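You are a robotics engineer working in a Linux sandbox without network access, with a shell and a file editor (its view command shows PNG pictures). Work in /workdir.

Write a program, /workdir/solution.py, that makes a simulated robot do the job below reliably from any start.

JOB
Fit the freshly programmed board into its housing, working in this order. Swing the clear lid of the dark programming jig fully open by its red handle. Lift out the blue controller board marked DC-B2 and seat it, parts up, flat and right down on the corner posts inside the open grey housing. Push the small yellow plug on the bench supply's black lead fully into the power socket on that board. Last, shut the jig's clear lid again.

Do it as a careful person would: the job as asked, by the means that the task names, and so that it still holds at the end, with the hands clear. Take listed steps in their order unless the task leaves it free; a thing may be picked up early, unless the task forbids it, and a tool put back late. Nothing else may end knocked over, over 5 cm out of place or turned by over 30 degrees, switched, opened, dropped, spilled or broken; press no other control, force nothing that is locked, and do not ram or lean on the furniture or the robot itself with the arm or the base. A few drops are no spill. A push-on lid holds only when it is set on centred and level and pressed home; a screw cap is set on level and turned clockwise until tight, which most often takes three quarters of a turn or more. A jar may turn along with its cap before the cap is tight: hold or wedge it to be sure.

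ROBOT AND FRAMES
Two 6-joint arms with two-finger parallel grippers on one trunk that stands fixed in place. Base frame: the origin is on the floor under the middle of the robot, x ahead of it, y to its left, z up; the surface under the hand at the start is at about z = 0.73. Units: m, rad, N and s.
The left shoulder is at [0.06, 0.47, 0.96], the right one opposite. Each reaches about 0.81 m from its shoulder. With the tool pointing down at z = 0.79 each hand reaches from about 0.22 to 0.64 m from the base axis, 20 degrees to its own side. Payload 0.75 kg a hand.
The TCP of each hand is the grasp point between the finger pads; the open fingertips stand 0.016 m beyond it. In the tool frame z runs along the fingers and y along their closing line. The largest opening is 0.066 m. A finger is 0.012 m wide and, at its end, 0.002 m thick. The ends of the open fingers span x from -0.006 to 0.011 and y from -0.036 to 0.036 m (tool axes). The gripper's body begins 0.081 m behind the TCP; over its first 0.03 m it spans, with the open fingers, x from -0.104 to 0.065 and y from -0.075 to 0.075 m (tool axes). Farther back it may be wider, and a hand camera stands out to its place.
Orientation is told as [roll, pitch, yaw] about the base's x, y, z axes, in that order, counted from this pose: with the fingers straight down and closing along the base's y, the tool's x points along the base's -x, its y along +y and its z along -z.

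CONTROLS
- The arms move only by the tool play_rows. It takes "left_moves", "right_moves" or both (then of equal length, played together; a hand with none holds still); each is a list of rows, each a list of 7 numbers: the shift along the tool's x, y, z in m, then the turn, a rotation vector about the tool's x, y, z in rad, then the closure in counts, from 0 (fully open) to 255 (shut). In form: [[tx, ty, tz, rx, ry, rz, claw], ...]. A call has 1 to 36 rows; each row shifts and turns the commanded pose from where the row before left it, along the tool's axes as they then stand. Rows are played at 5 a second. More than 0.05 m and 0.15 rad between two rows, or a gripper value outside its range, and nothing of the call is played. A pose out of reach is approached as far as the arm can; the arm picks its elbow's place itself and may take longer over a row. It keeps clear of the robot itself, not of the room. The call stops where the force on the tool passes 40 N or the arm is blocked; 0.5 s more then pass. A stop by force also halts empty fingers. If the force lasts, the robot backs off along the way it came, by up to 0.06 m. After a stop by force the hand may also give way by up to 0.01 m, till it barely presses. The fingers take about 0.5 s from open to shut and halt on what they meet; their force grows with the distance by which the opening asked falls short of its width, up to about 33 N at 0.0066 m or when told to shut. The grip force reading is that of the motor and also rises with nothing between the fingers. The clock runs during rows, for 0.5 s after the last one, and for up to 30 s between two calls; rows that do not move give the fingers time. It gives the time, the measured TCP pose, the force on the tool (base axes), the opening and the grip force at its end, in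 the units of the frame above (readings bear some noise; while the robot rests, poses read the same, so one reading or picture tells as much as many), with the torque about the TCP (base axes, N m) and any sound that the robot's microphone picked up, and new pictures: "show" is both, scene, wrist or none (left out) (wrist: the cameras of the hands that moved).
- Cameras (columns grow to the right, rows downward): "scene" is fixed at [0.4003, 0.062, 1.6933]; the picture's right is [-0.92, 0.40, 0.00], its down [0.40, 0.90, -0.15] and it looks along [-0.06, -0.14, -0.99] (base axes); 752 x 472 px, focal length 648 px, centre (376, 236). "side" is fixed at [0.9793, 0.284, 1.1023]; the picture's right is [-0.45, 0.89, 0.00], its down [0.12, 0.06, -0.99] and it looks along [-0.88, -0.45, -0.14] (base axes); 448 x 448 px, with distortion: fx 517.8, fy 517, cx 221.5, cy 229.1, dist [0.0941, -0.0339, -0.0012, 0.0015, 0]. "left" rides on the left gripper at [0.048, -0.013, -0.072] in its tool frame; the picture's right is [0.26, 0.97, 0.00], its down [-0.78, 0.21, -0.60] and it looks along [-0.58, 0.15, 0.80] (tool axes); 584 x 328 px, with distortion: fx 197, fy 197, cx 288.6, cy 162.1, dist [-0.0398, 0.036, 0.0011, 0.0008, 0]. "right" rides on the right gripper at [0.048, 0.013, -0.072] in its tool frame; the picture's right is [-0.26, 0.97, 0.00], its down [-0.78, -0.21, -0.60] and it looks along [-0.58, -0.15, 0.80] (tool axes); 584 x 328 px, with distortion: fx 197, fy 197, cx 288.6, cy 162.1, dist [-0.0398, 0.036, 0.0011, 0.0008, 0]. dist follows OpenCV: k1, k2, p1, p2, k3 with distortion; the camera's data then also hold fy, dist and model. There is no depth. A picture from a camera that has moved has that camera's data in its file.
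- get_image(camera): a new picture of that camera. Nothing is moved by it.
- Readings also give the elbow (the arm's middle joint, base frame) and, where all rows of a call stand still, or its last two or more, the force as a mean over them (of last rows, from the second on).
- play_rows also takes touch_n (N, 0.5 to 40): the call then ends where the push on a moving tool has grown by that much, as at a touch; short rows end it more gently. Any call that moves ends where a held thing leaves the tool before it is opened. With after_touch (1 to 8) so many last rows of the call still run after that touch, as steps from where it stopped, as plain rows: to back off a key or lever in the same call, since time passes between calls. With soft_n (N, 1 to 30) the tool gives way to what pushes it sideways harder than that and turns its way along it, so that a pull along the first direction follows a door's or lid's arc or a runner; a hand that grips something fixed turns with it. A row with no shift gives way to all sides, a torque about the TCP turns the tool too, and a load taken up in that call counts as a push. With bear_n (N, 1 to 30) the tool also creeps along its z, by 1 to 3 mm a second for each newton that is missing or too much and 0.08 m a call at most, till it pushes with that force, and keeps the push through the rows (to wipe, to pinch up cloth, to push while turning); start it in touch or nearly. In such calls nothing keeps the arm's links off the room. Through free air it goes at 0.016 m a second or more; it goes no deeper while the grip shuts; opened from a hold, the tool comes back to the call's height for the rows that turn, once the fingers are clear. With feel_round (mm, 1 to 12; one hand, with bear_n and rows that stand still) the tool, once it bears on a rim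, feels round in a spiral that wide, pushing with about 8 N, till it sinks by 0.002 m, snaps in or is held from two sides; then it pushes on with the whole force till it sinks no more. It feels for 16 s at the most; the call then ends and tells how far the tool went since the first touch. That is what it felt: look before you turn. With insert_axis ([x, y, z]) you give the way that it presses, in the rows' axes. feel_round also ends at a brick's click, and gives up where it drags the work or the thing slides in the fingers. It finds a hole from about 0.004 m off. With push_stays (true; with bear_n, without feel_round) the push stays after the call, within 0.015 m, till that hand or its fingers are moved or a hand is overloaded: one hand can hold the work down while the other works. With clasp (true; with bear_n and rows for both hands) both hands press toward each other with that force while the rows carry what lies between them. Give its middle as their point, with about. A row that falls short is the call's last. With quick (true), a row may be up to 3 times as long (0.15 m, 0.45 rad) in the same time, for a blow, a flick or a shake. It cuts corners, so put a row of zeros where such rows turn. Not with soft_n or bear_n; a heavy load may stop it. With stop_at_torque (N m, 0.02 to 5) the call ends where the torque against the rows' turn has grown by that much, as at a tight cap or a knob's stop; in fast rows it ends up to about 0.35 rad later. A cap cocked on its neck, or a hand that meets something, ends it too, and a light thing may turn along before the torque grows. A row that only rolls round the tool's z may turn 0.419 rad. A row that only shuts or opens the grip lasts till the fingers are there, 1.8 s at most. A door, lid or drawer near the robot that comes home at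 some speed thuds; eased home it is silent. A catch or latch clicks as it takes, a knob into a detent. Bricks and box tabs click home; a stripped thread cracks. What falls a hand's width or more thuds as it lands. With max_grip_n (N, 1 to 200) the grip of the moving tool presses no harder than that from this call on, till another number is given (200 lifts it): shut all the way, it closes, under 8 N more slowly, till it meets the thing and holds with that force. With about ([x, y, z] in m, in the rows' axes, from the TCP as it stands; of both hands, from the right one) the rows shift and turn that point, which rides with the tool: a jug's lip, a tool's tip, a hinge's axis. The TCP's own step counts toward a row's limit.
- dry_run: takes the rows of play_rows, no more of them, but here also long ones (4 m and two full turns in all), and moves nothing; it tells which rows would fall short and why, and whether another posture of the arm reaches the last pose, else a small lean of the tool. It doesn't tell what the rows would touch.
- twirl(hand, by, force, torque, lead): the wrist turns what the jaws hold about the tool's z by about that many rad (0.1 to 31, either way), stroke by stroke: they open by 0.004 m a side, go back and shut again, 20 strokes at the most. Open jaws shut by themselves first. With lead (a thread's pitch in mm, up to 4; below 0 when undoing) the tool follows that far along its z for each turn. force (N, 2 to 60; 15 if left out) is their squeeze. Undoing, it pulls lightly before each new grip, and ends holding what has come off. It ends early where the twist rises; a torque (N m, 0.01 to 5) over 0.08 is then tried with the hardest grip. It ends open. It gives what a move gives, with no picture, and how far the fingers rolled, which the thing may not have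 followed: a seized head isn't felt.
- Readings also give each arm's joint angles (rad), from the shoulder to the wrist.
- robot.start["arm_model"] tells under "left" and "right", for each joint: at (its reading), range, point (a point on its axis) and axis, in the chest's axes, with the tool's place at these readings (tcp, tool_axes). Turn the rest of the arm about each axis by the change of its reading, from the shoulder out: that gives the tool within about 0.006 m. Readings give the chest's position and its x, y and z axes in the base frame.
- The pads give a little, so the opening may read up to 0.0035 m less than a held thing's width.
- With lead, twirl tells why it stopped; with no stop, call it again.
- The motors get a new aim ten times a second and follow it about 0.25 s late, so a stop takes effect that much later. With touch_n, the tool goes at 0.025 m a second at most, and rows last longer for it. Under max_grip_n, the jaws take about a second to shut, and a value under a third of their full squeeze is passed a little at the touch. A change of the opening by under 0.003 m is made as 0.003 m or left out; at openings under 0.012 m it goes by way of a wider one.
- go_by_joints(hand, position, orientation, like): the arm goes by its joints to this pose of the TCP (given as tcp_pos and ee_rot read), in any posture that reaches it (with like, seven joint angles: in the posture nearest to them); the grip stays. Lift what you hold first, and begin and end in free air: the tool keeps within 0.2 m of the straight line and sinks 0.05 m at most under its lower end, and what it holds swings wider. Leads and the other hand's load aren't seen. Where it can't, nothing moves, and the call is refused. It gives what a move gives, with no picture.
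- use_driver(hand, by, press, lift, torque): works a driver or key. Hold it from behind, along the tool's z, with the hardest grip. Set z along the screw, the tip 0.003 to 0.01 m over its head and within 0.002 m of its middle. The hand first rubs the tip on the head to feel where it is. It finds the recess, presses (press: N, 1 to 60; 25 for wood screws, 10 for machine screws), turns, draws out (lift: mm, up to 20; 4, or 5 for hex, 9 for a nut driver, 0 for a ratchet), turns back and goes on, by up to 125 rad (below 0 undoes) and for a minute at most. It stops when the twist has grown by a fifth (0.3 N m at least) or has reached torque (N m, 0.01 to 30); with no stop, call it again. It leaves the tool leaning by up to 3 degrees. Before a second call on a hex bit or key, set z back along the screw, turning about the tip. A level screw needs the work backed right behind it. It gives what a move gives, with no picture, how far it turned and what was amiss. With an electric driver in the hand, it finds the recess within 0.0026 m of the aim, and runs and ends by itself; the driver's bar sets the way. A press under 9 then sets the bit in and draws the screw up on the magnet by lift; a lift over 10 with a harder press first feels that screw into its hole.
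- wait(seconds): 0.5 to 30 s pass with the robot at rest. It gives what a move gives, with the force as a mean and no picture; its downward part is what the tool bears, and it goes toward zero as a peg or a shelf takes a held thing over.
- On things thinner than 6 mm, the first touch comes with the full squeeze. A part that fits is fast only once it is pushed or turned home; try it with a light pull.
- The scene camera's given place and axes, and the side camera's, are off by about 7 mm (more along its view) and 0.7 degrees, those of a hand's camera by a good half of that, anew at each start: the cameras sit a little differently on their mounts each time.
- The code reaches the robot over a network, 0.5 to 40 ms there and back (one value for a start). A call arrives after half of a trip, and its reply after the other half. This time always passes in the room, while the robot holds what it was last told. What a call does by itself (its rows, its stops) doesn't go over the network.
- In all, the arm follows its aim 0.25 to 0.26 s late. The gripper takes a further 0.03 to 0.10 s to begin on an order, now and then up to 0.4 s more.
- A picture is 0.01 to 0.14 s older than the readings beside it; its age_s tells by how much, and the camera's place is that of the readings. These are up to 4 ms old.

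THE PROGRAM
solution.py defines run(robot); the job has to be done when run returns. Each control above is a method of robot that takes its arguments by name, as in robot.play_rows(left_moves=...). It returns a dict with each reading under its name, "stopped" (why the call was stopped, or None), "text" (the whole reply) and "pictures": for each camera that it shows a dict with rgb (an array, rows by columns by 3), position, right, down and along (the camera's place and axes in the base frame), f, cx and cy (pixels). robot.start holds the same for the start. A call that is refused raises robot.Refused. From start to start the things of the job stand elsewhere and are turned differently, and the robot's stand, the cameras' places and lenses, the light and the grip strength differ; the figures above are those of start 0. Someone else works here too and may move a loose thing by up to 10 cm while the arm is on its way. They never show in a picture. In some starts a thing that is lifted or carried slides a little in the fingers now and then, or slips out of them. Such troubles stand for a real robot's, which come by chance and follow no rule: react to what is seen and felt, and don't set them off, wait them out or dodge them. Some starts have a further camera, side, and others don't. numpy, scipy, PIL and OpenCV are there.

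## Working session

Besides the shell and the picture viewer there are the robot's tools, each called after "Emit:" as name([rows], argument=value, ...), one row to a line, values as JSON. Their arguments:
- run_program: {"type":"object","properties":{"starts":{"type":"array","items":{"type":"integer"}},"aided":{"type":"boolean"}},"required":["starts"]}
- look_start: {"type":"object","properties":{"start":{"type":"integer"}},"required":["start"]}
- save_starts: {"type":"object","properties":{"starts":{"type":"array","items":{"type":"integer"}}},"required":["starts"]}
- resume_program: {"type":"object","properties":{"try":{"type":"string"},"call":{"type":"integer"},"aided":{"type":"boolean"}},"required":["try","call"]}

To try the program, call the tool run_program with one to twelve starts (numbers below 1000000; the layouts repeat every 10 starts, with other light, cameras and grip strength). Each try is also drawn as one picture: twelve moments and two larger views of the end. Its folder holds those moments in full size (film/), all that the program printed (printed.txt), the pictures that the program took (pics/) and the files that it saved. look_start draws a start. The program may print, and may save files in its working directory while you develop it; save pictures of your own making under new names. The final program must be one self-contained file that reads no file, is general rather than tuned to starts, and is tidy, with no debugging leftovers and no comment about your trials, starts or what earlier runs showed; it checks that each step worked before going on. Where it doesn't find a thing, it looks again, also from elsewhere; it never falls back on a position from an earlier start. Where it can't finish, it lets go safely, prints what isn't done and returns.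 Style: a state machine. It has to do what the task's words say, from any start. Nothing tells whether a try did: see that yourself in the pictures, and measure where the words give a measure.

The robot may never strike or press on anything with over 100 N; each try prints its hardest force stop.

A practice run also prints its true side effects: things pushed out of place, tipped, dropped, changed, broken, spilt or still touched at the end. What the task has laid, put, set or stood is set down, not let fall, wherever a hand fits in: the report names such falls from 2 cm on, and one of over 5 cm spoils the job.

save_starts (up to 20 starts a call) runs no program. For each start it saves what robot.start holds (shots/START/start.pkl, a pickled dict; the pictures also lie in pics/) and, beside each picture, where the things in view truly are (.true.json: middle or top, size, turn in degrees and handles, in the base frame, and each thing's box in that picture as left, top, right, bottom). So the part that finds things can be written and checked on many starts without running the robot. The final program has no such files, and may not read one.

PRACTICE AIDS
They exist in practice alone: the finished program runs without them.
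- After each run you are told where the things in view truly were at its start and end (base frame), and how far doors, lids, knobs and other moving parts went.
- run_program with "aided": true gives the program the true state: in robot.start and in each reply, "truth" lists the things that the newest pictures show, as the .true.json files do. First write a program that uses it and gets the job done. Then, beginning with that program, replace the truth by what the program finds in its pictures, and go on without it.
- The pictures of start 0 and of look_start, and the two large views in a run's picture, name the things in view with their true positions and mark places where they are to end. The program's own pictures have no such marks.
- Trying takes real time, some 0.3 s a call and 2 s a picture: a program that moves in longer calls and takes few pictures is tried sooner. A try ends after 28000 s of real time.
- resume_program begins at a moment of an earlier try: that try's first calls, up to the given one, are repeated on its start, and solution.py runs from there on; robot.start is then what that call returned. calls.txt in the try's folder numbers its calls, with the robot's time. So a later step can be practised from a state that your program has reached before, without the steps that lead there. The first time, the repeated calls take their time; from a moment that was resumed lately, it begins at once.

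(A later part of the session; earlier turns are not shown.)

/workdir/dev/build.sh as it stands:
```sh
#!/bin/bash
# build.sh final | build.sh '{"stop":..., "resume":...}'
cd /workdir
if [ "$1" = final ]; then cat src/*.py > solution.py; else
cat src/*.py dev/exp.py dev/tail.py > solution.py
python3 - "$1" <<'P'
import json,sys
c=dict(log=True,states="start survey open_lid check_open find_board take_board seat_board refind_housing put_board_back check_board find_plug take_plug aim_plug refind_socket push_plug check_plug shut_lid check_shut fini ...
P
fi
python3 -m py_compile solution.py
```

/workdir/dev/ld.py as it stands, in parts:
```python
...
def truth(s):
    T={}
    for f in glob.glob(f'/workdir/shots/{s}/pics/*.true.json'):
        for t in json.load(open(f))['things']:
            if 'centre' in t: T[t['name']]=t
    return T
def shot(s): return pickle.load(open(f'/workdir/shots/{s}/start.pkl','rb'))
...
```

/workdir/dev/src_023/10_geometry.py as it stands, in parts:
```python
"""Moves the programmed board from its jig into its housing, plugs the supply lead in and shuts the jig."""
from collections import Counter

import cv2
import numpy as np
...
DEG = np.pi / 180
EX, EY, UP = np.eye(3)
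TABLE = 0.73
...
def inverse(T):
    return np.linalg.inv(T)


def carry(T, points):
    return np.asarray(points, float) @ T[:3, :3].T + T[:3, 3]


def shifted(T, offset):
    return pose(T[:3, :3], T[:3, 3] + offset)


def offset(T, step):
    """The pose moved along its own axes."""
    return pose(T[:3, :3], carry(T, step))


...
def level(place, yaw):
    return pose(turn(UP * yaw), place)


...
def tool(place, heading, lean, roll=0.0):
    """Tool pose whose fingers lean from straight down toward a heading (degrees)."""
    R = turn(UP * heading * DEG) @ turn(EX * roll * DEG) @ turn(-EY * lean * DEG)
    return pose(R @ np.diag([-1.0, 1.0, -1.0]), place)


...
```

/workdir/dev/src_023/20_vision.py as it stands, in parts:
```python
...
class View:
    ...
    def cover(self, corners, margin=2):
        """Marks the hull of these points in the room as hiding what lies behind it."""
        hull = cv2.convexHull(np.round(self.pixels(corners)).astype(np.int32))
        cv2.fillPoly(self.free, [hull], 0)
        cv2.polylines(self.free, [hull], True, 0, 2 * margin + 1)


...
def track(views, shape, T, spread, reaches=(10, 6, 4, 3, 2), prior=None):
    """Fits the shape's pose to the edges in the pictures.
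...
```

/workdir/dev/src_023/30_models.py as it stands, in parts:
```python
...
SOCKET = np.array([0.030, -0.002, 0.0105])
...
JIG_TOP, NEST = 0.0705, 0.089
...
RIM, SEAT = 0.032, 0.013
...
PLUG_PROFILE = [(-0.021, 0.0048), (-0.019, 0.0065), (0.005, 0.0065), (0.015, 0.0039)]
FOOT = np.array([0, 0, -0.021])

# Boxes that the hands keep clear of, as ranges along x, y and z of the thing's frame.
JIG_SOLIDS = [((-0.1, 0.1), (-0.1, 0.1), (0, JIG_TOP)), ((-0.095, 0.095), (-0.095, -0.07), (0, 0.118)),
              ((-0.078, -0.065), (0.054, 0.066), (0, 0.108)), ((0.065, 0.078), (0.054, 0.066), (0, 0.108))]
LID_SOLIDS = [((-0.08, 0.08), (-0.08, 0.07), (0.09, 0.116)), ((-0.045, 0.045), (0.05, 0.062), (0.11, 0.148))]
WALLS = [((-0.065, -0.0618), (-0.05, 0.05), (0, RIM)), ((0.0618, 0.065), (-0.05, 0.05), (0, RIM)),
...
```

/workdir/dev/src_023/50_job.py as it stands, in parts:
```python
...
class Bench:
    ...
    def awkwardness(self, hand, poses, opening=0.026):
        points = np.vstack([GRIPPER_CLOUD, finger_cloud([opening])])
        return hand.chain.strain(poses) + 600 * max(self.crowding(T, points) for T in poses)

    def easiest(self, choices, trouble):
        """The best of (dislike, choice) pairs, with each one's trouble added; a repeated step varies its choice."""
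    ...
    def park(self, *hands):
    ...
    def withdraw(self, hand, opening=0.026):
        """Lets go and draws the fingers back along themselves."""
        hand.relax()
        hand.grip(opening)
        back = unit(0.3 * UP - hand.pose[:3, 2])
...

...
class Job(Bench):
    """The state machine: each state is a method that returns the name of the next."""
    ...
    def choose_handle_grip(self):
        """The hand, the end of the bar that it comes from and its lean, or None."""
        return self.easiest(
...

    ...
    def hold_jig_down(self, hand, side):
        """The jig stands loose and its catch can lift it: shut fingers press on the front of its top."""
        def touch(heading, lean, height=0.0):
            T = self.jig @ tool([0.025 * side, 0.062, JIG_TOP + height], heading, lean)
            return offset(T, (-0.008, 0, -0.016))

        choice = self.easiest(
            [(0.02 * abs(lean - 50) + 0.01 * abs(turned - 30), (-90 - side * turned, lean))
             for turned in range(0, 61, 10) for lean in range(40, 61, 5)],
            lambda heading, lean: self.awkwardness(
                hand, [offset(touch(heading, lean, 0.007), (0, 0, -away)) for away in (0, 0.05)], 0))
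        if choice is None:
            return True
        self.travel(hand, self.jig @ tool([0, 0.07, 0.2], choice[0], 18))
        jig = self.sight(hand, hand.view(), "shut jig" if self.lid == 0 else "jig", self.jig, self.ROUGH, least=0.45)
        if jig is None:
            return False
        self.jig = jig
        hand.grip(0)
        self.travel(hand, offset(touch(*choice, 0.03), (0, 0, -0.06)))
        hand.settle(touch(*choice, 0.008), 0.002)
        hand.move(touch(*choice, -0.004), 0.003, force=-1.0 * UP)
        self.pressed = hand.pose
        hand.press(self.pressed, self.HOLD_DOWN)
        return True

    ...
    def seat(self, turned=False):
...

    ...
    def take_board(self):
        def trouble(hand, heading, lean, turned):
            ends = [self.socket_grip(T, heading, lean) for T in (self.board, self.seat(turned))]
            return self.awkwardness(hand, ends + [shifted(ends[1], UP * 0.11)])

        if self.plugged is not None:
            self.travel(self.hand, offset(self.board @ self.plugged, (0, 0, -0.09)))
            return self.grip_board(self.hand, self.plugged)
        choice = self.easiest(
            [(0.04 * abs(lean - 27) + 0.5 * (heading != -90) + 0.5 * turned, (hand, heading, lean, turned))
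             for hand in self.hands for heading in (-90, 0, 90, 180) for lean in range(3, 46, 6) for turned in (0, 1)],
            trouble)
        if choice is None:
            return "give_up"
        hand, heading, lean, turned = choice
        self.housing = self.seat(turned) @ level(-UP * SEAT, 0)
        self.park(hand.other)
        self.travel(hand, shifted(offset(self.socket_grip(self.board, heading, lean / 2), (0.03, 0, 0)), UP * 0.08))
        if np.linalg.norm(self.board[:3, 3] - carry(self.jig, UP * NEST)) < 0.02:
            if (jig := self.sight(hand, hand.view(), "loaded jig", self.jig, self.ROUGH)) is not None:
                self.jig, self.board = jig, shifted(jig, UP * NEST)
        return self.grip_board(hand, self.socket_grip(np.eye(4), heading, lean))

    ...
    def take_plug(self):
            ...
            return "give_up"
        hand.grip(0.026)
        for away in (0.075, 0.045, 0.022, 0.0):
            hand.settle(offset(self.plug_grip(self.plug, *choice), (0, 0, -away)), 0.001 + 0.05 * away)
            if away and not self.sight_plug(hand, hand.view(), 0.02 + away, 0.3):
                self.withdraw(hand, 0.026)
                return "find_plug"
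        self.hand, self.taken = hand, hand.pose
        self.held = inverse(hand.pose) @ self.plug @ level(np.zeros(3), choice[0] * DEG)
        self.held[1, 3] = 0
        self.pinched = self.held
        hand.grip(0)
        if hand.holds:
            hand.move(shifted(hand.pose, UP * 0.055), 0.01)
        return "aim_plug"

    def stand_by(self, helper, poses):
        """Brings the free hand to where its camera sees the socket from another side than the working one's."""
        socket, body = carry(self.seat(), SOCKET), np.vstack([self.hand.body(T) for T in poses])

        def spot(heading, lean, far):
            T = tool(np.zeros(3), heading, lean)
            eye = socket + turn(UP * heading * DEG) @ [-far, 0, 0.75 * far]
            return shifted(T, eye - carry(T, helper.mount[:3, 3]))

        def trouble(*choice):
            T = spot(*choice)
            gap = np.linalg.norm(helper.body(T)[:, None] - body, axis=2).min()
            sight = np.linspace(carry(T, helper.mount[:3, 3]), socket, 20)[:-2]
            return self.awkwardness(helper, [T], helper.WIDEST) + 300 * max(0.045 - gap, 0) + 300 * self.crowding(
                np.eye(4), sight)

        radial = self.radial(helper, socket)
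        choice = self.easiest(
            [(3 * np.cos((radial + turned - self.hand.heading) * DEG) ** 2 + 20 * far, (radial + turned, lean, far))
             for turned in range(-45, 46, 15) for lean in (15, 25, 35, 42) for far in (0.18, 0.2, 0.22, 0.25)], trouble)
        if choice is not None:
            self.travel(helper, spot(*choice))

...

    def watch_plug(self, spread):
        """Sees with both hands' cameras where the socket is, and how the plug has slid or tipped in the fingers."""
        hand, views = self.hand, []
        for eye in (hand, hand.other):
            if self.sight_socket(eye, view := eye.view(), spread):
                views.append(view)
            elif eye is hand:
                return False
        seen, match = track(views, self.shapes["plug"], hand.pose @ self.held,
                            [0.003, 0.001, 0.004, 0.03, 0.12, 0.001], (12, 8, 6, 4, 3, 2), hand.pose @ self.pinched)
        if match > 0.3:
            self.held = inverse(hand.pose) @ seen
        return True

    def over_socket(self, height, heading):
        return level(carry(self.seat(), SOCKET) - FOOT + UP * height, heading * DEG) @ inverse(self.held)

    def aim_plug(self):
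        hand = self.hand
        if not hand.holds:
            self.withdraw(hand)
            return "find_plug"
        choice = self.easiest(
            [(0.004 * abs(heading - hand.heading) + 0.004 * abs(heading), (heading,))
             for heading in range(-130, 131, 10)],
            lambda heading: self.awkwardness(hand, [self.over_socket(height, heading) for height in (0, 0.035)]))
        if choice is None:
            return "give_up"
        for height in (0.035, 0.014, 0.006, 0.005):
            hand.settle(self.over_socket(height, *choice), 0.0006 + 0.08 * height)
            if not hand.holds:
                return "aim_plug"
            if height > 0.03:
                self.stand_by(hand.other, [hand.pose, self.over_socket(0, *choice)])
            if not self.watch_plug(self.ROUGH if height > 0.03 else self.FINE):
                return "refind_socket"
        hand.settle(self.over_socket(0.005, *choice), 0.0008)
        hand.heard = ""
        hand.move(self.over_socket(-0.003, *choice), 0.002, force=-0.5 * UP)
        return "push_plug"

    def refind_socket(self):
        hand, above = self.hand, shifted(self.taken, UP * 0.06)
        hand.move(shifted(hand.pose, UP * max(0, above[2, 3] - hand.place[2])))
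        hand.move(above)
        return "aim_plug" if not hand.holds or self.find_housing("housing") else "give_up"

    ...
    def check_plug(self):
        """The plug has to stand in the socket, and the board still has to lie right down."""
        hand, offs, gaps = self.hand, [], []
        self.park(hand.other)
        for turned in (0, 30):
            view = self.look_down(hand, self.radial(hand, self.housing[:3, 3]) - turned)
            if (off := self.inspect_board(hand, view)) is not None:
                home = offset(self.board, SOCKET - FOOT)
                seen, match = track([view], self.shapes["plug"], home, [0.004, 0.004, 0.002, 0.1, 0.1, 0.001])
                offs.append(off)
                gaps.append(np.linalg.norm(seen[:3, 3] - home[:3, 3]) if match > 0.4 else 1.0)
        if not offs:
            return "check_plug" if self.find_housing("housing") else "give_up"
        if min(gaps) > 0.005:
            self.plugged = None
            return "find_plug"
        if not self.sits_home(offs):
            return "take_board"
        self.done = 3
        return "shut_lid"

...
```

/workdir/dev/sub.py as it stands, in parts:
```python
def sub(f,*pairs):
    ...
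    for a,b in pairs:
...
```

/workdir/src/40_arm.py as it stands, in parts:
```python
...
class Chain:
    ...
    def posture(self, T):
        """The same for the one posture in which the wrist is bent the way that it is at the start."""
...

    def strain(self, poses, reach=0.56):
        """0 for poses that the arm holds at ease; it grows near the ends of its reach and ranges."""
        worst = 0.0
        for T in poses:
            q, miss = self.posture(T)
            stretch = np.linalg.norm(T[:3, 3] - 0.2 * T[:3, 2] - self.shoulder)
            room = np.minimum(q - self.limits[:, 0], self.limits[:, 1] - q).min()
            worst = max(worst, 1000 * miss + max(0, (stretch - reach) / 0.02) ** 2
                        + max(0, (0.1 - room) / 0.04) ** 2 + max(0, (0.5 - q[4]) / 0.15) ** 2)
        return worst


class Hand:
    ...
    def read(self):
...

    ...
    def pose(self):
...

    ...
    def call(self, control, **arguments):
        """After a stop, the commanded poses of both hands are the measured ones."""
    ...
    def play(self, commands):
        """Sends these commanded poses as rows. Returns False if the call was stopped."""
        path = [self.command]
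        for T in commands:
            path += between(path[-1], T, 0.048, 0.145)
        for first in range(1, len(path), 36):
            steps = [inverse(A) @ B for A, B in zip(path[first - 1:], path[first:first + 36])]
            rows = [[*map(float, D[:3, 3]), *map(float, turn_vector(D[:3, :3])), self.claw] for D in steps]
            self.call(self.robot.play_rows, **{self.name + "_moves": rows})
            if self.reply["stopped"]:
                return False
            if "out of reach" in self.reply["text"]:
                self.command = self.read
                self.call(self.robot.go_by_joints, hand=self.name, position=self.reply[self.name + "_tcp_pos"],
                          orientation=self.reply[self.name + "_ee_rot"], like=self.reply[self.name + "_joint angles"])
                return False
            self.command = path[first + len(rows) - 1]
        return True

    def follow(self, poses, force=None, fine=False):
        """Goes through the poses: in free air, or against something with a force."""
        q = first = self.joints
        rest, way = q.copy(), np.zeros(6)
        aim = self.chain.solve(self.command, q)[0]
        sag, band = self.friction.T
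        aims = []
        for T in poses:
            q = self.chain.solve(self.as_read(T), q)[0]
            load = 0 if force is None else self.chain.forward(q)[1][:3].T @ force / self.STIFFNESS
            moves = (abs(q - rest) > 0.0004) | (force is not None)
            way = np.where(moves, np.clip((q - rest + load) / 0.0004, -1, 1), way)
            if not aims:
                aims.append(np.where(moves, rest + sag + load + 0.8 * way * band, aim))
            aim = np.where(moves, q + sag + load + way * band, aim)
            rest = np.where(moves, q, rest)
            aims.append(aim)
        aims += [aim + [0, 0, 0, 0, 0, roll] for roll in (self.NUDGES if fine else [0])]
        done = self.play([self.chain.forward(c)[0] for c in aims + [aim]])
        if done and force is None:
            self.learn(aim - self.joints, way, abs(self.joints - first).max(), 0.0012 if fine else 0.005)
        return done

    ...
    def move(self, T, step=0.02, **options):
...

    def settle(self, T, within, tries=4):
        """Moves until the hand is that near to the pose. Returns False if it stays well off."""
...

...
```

Emit:
run_program(starts=[0], aided=true)

```text
start 0: the program ran to its end; ended at 23 s after 12 calls; force stops 0; side effects: none; picture: runs/024_start0/film.png
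truly, at the start (base frame, m): programming jig lid middle [0.487, 0.036, 0.843], turned to -0.0 degrees (shut 0.0, open 95.0); controller board middle [0.484, 0.039, 0.823], turned -135.0 degrees; controller housing top [0.375, -0.12, 0.741], turned -135.0 degrees; supply lead plug middle [0.441, -0.17, 0.748], turned -67.0 degrees; programming jig power button middle [0.367, 0.039, 0.758], slid to -0.0 (shut 0.0, open 0.002); firmware dial middle [0.395, 0.078, 0.76], turned to 0.0 degrees (shut 0.0, open 90.0); controller housing middle [0.375, -0.12, 0.746], turned -135.0 degrees; jig test key middle [0.45, 0.121, 0.75], slid to -0.0 (shut 0.0, open 0.002); programming jig middle [0.491, 0.032, 0.788], turned -135.0 degrees; jig program key middle [0.477, 0.148, 0.75], slid to -0.0 (shut 0.0, open 0.002); housing cover middle [0.12, -0.262, 0.734], turned -135.0 degrees; memory chip middle [0.365, -0.314, 0.734], turned -138.0 degrees; memory chip middle [0.333, -0.346, 0.734], turned -135.0 degrees; memory chip middle [0.301, -0.378, 0.734], turned -132.0 degrees; programming jig cord middle [0.537, -0.094, 0.746]; programming jig plug middle [0.558, -0.163, 0.751], turned -135.0 degrees
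truly, at the end (base frame, m): programming jig lid middle [0.487, 0.036, 0.843], turned to -0.0 degrees (shut 0.0, open 95.0); controller board middle [0.484, 0.039, 0.823], turned -135.0 degrees; controller housing top [0.375, -0.12, 0.741], turned -135.0 degrees; supply lead plug middle [0.441, -0.17, 0.748], turned -67.0 degrees; chip socket lever middle [0.51, -0.547, 0.814], turned to 85.0 degrees (shut 0.0, open 85.0); chip write key middle [0.473, -0.453, 0.762], slid to -0.0 (shut 0.0, open 0.002); chip erase key middle [0.448, -0.479, 0.762], slid to -0.0 (shut 0.0, open 0.002); terminal screwdriver middle [0.409, -0.381, 0.738], turned -140.0 degrees; chip socket jaw middle [0.502, -0.516, 0.77], slid to 0.0034 (shut 0.0, open 0.003); chip programmer middle [0.496, -0.515, 0.75], turned -135.0 degrees; memory chip middle [0.365, -0.314, 0.734], turned -138.0 degrees; memory chip middle [0.333, -0.346, 0.734], turned -135.0 degrees; programming jig plug middle [0.558, -0.163, 0.751], turned -135.0 degrees; memory chip middle [0.301, -0.378, 0.734], turned -132.0 degrees; chip programmer plug middle [0.604, -0.652, 0.825], turned -135.0 degrees; supply output button middle [0.724, -0.178, 0.792], slid to -0.0 (shut 0.0, open 0.002)
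truly, parts that move: programming jig lid turns from 0 (shut) to 95 (open) degrees: -0 at the start, -0 to -0 on the way, -0 at the end; programming jig power button slides from 0 (shut) to 2 (open) mm: -0 at the start, -0 to -0 on the way, -0 at the end; firmware dial turns from 0 (shut) to 90 (open) degrees: 0 at the start, 0 to 0 on the way, 0 at the end; jig test key slides from 0 (shut) to 2 (open) mm: -0 at the start, -0 to -0 on the way, -0 at the end; jig program key slides from 0 (shut) to 2 (open) mm: -0 at the start, -0 to -0 on the way, -0 at the end; chip erase key slides from 0 (shut) to 2 (open) mm: -0 at the start, -0 to -0 on the way, -0 at the end; chip write key slides from 0 (shut) to 2 (open) mm: -0 at the start, -0 to -0 on the way, -0 at the end; chip socket lever turns from 0 (shut) to 85 (open) degrees: 85 at the start, 85 to 85 on the way, 85 at the end
```

```bash
cd /workdir; cat runs/024_start0/dbg.txt | cut -c1-400
```

```text
== exp2 0 lid 0
1 l at [ 309.2  361.4 1073.4] miss [ 0.8 -1.4 -3.4] 1.2  w65.9 
1 l grip (0.066,) w65.9 0.0
2 r at [ 307.5 -360.6 1073.3] miss [ 2.5  0.6 -3.3] 1.4  w65.9 
2 r grip (0.066,) w65.9 0.1
3 r at [ 449.  -359.9 1063.6] miss [ 1.  -0.1  6.4] 1.0  w65.9 
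4 r at [ 449.2 -359.2 1073.7] miss [ 0.8 -0.8 -3.7] 0.8  w65.9 
5 r at [ 452.  -359.8 1067.1] miss [-2.  -0.2  2.9] 0.5  w65.9 
6 r at [ 450.7 -360.4 1070.9] miss [-0.7  0.4 -0.9] 0.4  w65.9 
cmd [ 449.  -359.7 1078.6] [ 450.7 -360.4 1070.9]
12 [0. 0. 0.] [ 685.1 -359.7 1074.5] None ['right hand out of reach, approached as far as the arm can: row 7 (row 7: the arm is stretched; short by 0.04 m and 0.0 rad)']
2 [0. 0. 0.] [ 685.2 -359.7 1074.6] None []
1 [-0.  0.  0.] [ 650.  -361.  1056.4] None []
2 [-0.  0.  0.] [ 570.9 -361.9 1063.5] None []
2 [-0.  0.  0.] [ 490.7 -360.6 1068.1] None []
   T brd 484,39,823 y-135 t0 | lid -0.0 | plg 441,-170,748 y-67 t0
END board [-189.5  -35.4   77. ] t 0 plug [-208.2 -115.4  -75. ] t 0 done 0 38s
SEQ exp2@0
scores
```

```bash
cd /workdir; cat > /tmp/e.py <<'E'
exec(open('dev/sub.py').read())
sub('src/10_geometry.py',('from collections import Counter\n','from collections import Counter\nfrom contextlib import suppress\n'))
sub('src/40_arm.py',
('''                self.command = self.read
                self.call(self.robot.go_by_joints, hand=self.name, position=self.reply[self.name + "_tcp_pos"],
                          orientation=self.reply[self.name + "_ee_rot"], like=self.reply[self.name + "_joint angles"])
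                return False
''','''                self.command_where_it_stands()
                return False
'''),
('''    def follow(self, poses''','''    def command_where_it_stands(self):
        """Makes the commanded pose a known one again after a row has fallen short."""
        self.command = self.read
        with suppress(self.robot.Refused):
            self.call(self.robot.go_by_joints, hand=self.name, position=self.reply[self.name + "_tcp_pos"],
                      orientation=self.reply[self.name + "_ee_rot"], like=self.reply[self.name + "_joint angles"])

    def follow(self, poses'''))
sub('src/30_models.py',
('''LID_SOLIDS = [((-0.08, 0.08), (-0.08, 0.07), (0.09, 0.116)), ((-0.045, 0.045), (0.05, 0.062), (0.11, 0.148))]''',
'''LID_SOLIDS = [((-0.08, 0.08), (-0.08, 0.07), (0.107, 0.116)), ((-0.055, 0.055), (-0.04, 0.04), (0.09, 0.116)),
              ((-0.045, 0.045), (0.05, 0.062), (0.11, 0.148))]'''))
s=open('src/50_job.py').read()
a=s.index('    def stand_by(self'); b=s.index('    def refind_socket(self')
s=s[:a]+'''    def watch_plug(self, spread):
        """Sees where the socket is, and how the plug has slid or tipped in the fingers."""
        hand = self.hand
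        view, expected = hand.view(), hand.pose @ self.held
        free = view.free.copy()
        view.cover(carry(expected, self.shapes["plug"].skin))
        seen = self.sight(hand, view, "seated board", self.seat(), spread, least=0.5)
        if seen is None:
            return False
        self.housing, view.free = shifted(seen, -UP * SEAT), free
        seen, match = track([view], self.shapes["plug"], hand.pose @ self.held,
                            [0.002, 0.001, 0.0005, 0.03, 0.06, 0.001], (12, 8, 6, 4, 3, 2), hand.pose @ self.pinched)
        if match > 0.3:
            self.held = inverse(hand.pose) @ seen
        return True

    def over_socket(self, height, heading):
        return level(carry(self.seat(), SOCKET) - FOOT + UP * height, heading * DEG) @ inverse(self.held)

    def aim_plug(self):
        hand = self.hand
        if not hand.holds:
            self.withdraw(hand)
            return "find_plug"
        choice = self.easiest(
            [(0.004 * abs(heading - hand.heading) + 0.004 * abs(heading), (heading,))
             for heading in range(-130, 131, 10)],
            lambda heading: self.awkwardness(hand, [self.over_socket(height, heading) for height in (0, 0.035)]))
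        if choice is None:
            return "give_up"
        for height in (0.035, 0.015, 0.008):
            hand.settle(self.over_socket(height, *choice), 0.0006 + 0.08 * height)
            if not hand.holds:
                return "aim_plug"
            if not self.watch_plug(self.ROUGH if height > 0.03 else self.FINE):
                return "refind_socket"
        if not hand.settle(self.over_socket(0.006, *choice), 0.0007):
            return "aim_plug"
        hand.heard = ""
        hand.move(self.over_socket(-0.005, *choice), 0.002, force=-0.5 * UP)
        return "feel_socket"

    def feel_socket(self):
        """The camera tells the line on which the plug's foot lies; the height of the touch tells where on it."""
        hand = self.hand
        foot, socket = carry(hand.pose @ self.held, FOOT), carry(self.seat(), SOCKET)
        sight = foot - carry(hand.pose, hand.mount[:3, 3])
        slide = sight / sight[2] * np.clip(socket[2] + TOUCH_GAP - foot[2], -0.004, 0.004)
        self.held = self.pinched = shifted(self.held, slide @ hand.pose[:3, :3])
        if "snap" in hand.heard or np.linalg.norm((foot + slide - socket)[:2]) < 0.002 + 0.0005 * self.repeats:
            return "push_plug"
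        hand.move(shifted(hand.pose, UP * 0.02), 0.005)
        return "aim_plug"

'''+s[b:]
open('src/50_job.py','w').write(s)
sub('src/30_models.py',('FOOT = np.array([0, 0, -0.021])\n','''FOOT = np.array([0, 0, -0.021])
# How high the foot stands over the socket when they first touch, and how far the pads draw the plug as they shut.
TOUCH_GAP, DRAWN_IN = 0.0012, np.array([-0.0017, 0, 0.0024])
'''))
sub('src/50_job.py',
('''        self.held = inverse(hand.pose) @ self.plug @ level(np.zeros(3), choice[0] * DEG)
''','''        self.held = offset(inverse(hand.pose) @ self.plug @ level(np.zeros(3), choice[0] * DEG), DRAWN_IN)
'''),
('''            [(0.02 * abs(lean - 50) + 0.01 * abs(turned - 30), (-90 - side * turned, lean))
             for turned in range(0, 61, 10) for lean in range(40, 61, 5)],''',
'''            [(0.02 * abs(lean - 68) + 0.01 * abs(turned - 20), (-90 - side * turned, lean))
             for turned in range(0, 61, 10) for lean in range(50, 75, 6)],'''),
('''        hand.settle(touch(*choice, 0.008), 0.002)
''','''        if not hand.settle(touch(*choice, 0.012), 0.002):
            self.withdraw(hand, 0)
            return False
'''),
('touch(heading, lean, 0.007)','touch(heading, lean, 0.012)'),
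('''        self.park(hand.other)
        for turned in (0, 30):''','''        for turned in (0, 30):'''))
E
python3 /tmp/e.py; sed -i 's/aim_plug refind_socket/aim_plug feel_socket refind_socket/' dev/build.sh
cat > /tmp/a.py <<'E'
exec(open('dev/ld.py').read())
class R: Refused=KeyError
for k in (0,1,3,6):
    R.start=shot(k); j=Job(R); T=truth(k); b=T['controller board']; j.jig=level([*b['centre'][:2],TABLE],(b['yaw']+180)*DEG)
    hand,side,lean=j.choose_handle_grip(); print(k,hand.name,side,lean); hand=hand.other
    def touch(heading, lean, height=0.0):
        T = j.jig @ tool([0.025 * side, 0.062, JIG_TOP + height], heading, lean)
        return offset(T, (-0.008, 0, -0.016))
    for turned in range(0,61,10):
        print(turned,[f"{hand.chain.strain([offset(touch(-90-side*turned, l, 0.012), (0, 0, -a)) for a in (0,.05)]):.1f}/{j.awkwardness(hand, [offset(touch(-90-side*turned, l, 0.012), (0, 0, -a)) for a in (0,.05)], 0):.1f}" for l in range(50,81,6)],hand.chain.posture(touch(-90-side*turned,68))[0].round(2))
E
python3 /tmp/a.py
```

```text
0 right 1 43
0 ['4.4/9.1', '7.8/10.8', '11.7/12.9', '14.9/15.4', '17.3/17.3', '19.0/19.0'] [ 0.73  0.64  2.09  3.06  0.78 -3.11]
10 ['2.1/7.9', '0.2/4.3', '0.0/2.4', '0.0/0.8', '2.0/2.0', '6.4/6.4'] [ 0.63  0.65  2.07  2.71  0.79 -2.95]
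20 ['0.4/6.2', '0.0/5.3', '0.0/3.7', '0.0/2.2', '0.0/0.8', '0.0/0.0'] [ 0.55  0.67  2.    2.36  0.82 -2.8 ]
30 ['0.0/5.8', '0.0/5.3', '0.0/4.7', '0.0/3.8', '0.0/2.5', '0.0/1.3'] [ 0.48  0.71  1.91  2.05  0.88 -2.64]
40 ['0.0/5.8', '0.0/5.3', '0.0/4.7', '0.0/3.9', '0.0/2.8', '0.0/1.7'] [ 0.43  0.76  1.79  1.77  0.97 -2.51]
50 ['0.0/5.8', '0.0/5.3', '0.0/4.7', '0.0/5.4', '0.0/5.2', '0.0/4.2'] [ 0.4   0.82  1.64  1.55  1.08 -2.39]
60 ['0.0/6.4', '0.0/5.5', '0.0/6.2', '0.0/5.8', '0.0/5.8', '0.0/5.9'] [ 0.38  0.9   1.46  1.37  1.22 -2.3 ]
1 right 1 52
0 ['3.3/8.0', '0.5/3.4', '0.0/1.3', '2.8/3.4', '7.2/7.2', '11.6/11.6'] [ 0.59  0.65  2.06  2.87  0.77 -3.02]
10 ['1.1/6.9', '0.0/4.1', '0.0/2.4', '0.0/0.8', '0.0/0.0', '1.2/1.2'] [ 0.49  0.67  2.02  2.52  0.79 -2.86]
20 ['0.0/5.8', '0.0/5.3', '0.0/3.7', '0.0/2.2', '0.0/0.8', '0.0/0.0'] [ 0.42  0.7   1.94  2.19  0.84 -2.7 ]
30 ['0.0/5.8', '0.0/5.3', '0.0/4.7', '0.0/3.8', '0.0/2.5', '0.0/1.3'] [ 0.36  0.74  1.83  1.89  0.92 -2.55]
40 ['0.0/5.8', '0.0/5.3', '0.0/4.7', '0.0/4.0', '0.0/2.9', '0.0/1.7'] [ 0.32  0.8   1.69  1.64  1.02 -2.43]
50 ['0.0/5.8', '0.0/5.3', '0.0/4.7', '0.0/5.5', '0.0/5.3', '0.0/4.2'] [ 0.3   0.87  1.52  1.45  1.15 -2.33]
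60 ['0.0/6.4', '0.0/5.5', '0.0/6.2', '0.0/5.8', '0.0/5.8', '0.0/5.9'] [ 0.29  0.95  1.33  1.29  1.3  -2.24]
3 right 1 37
0 ['4.0/8.7', '3.5/6.4', '7.7/8.9', '11.7/12.2', '14.8/14.8', '17.3/17.3'] [ 0.87  0.64  2.09 -3.03  0.78  3.09]
10 ['3.3/9.1', '0.4/4.5', '0.3/2.7', '3.9/4.7', '8.4/8.4', '12.7/12.7'] [ 0.77  0.65  2.08  2.89  0.78 -3.04]
20 ['1.1/6.9', '0.0/5.4', '0.0/3.7', '0.0/2.2', '0.0/0.8', '2.0/2.0'] [ 0.68  0.66  2.04  2.54  0.8  -2.88]
30 ['0.0/5.8', '0.0/5.4', '0.0/4.7', '0.0/3.8', '0.0/2.5', '0.0/1.3'] [ 0.6   0.69  1.96  2.21  0.85 -2.72]
40 ['0.0/5.8', '0.0/5.4', '0.0/4.7', '0.0/3.9', '0.0/2.9', '0.0/1.7'] [ 0.54  0.73  1.85  1.91  0.92 -2.57]
50 ['0.0/5.8', '0.0/5.4', '0.0/4.7', '0.0/5.4', '0.0/5.3', '0.0/4.2'] [ 0.5   0.79  1.72  1.66  1.02 -2.45]
60 ['0.0/6.4', '0.0/5.5', '0.0/6.2', '0.0/5.8', '0.0/5.8', '0.0/5.9'] [ 0.48  0.85  1.56  1.46  1.15 -2.34]
6 right 1 52
0 ['5.7/10.4', '2.1/5.0', '0.1/1.4', '0.9/1.4', '4.1/4.1', '7.5/7.5'] [ 0.61  0.73  1.86  2.87  0.64 -2.99]
10 ['1.8/7.6', '0.6/4.6', '0.0/2.4', '0.0/0.8', '0.0/0.0', '0.0/0.0'] [ 0.53  0.75  1.81  2.48  0.68 -2.77]
20 ['0.0/5.9', '0.0/5.3', '0.0/3.7', '0.0/2.2', '0.0/0.8', '0.0/0.0'] [ 0.46  0.78  1.73  2.13  0.75 -2.57]
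30 ['0.0/5.8', '0.0/5.3', '0.0/4.7', '0.0/3.8', '0.0/2.5', '0.0/1.3'] [ 0.41  0.83  1.61  1.84  0.85 -2.41]
40 ['0.0/5.8', '0.0/5.3', '0.0/4.7', '0.0/4.0', '0.0/2.8', '0.0/1.7'] [ 0.37  0.9   1.46  1.6   0.98 -2.27]
50 ['0.0/5.8', '0.0/5.4', '0.0/4.7', '0.0/5.4', '0.0/5.3', '0.0/4.2'] [ 0.34  0.98  1.27  1.41  1.14 -2.17]
60 ['0.0/6.4', '0.0/5.5', '0.0/6.2', '0.0/5.9', '0.0/5.8', '1.1/7.0'] [ 0.33  1.09  1.03  1.27  1.32 -2.07]
```

```bash
cd /workdir; sed -i 's|max(0, (0.1 - room) / 0.04) \*\* 2|max(0, (0.25 - room) / 0.1) ** 2|' src/40_arm.py; python3 /tmp/a.py | grep -v '^[456]0'; dev/build.sh '{}'
```

```text
0 right 1 43
0 ['7.0/11.7', '7.2/10.1', '8.2/9.5', '9.3/9.8', '10.0/10.0', '10.5/10.5'] [ 0.73  0.64  2.09  3.06  0.78 -3.11]
10 ['2.1/7.9', '0.2/4.3', '0.3/2.7', '2.1/2.9', '4.3/4.3', '6.3/6.3'] [ 0.63  0.65  2.07  2.71  0.79 -2.95]
20 ['0.4/6.2', '0.0/5.3', '0.0/3.7', '0.0/2.2', '0.6/1.4', '2.2/2.2'] [ 0.55  0.67  2.    2.36  0.82 -2.8 ]
30 ['0.0/5.8', '0.0/5.3', '0.0/4.7', '0.0/3.8', '0.0/2.5', '0.0/1.3'] [ 0.48  0.71  1.91  2.05  0.88 -2.64]
1 right 1 52
0 ['3.3/8.0', '0.8/3.8', '2.4/3.7', '4.7/5.3', '6.6/6.6', '8.2/8.2'] [ 0.59  0.65  2.06  2.87  0.77 -3.02]
10 ['1.1/6.9', '0.0/4.1', '0.0/2.4', '0.3/1.1', '1.8/1.8', '3.8/3.8'] [ 0.49  0.67  2.02  2.52  0.79 -2.86]
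20 ['0.0/5.8', '0.0/5.3', '0.0/3.7', '0.0/2.2', '0.0/0.8', '0.5/0.5'] [ 0.42  0.7   1.94  2.19  0.84 -2.7 ]
30 ['0.0/5.8', '0.0/5.3', '0.0/4.7', '0.0/3.8', '0.0/2.5', '0.0/1.3'] [ 0.36  0.74  1.83  1.89  0.92 -2.55]
3 right 1 37
0 ['4.8/9.5', '5.3/8.3', '6.8/8.1', '8.2/8.8', '9.2/9.2', '10.0/10.0'] [ 0.87  0.64  2.09 -3.03  0.78  3.09]
10 ['3.3/9.1', '1.1/5.2', '3.0/5.4', '5.2/6.0', '7.1/7.1', '8.6/8.6'] [ 0.77  0.65  2.08  2.89  0.78 -3.04]
20 ['1.1/6.9', '0.0/5.4', '0.0/3.7', '0.4/2.7', '2.2/3.0', '4.2/4.2'] [ 0.68  0.66  2.04  2.54  0.8  -2.88]
30 ['0.0/5.8', '0.0/5.4', '0.0/4.7', '0.0/3.8', '0.0/2.5', '0.7/2.0'] [ 0.6   0.69  1.96  2.21  0.85 -2.72]
6 right 1 52
0 ['5.7/10.4', '2.1/5.0', '1.3/2.5', '3.5/4.1', '5.4/5.4', '6.8/6.8'] [ 0.61  0.73  1.86  2.87  0.64 -2.99]
10 ['1.8/7.6', '0.6/4.6', '0.0/2.4', '0.0/0.8', '0.4/0.4', '1.7/1.7'] [ 0.53  0.75  1.81  2.48  0.68 -2.77]
20 ['0.0/5.9', '0.0/5.3', '0.0/3.7', '0.0/2.2', '0.0/0.8', '0.0/0.0'] [ 0.46  0.78  1.73  2.13  0.75 -2.57]
30 ['0.0/5.8', '0.0/5.3', '0.0/4.7', '0.0/3.8', '0.0/2.5', '0.0/1.3'] [ 0.41  0.83  1.61  1.84  0.85 -2.41]
```

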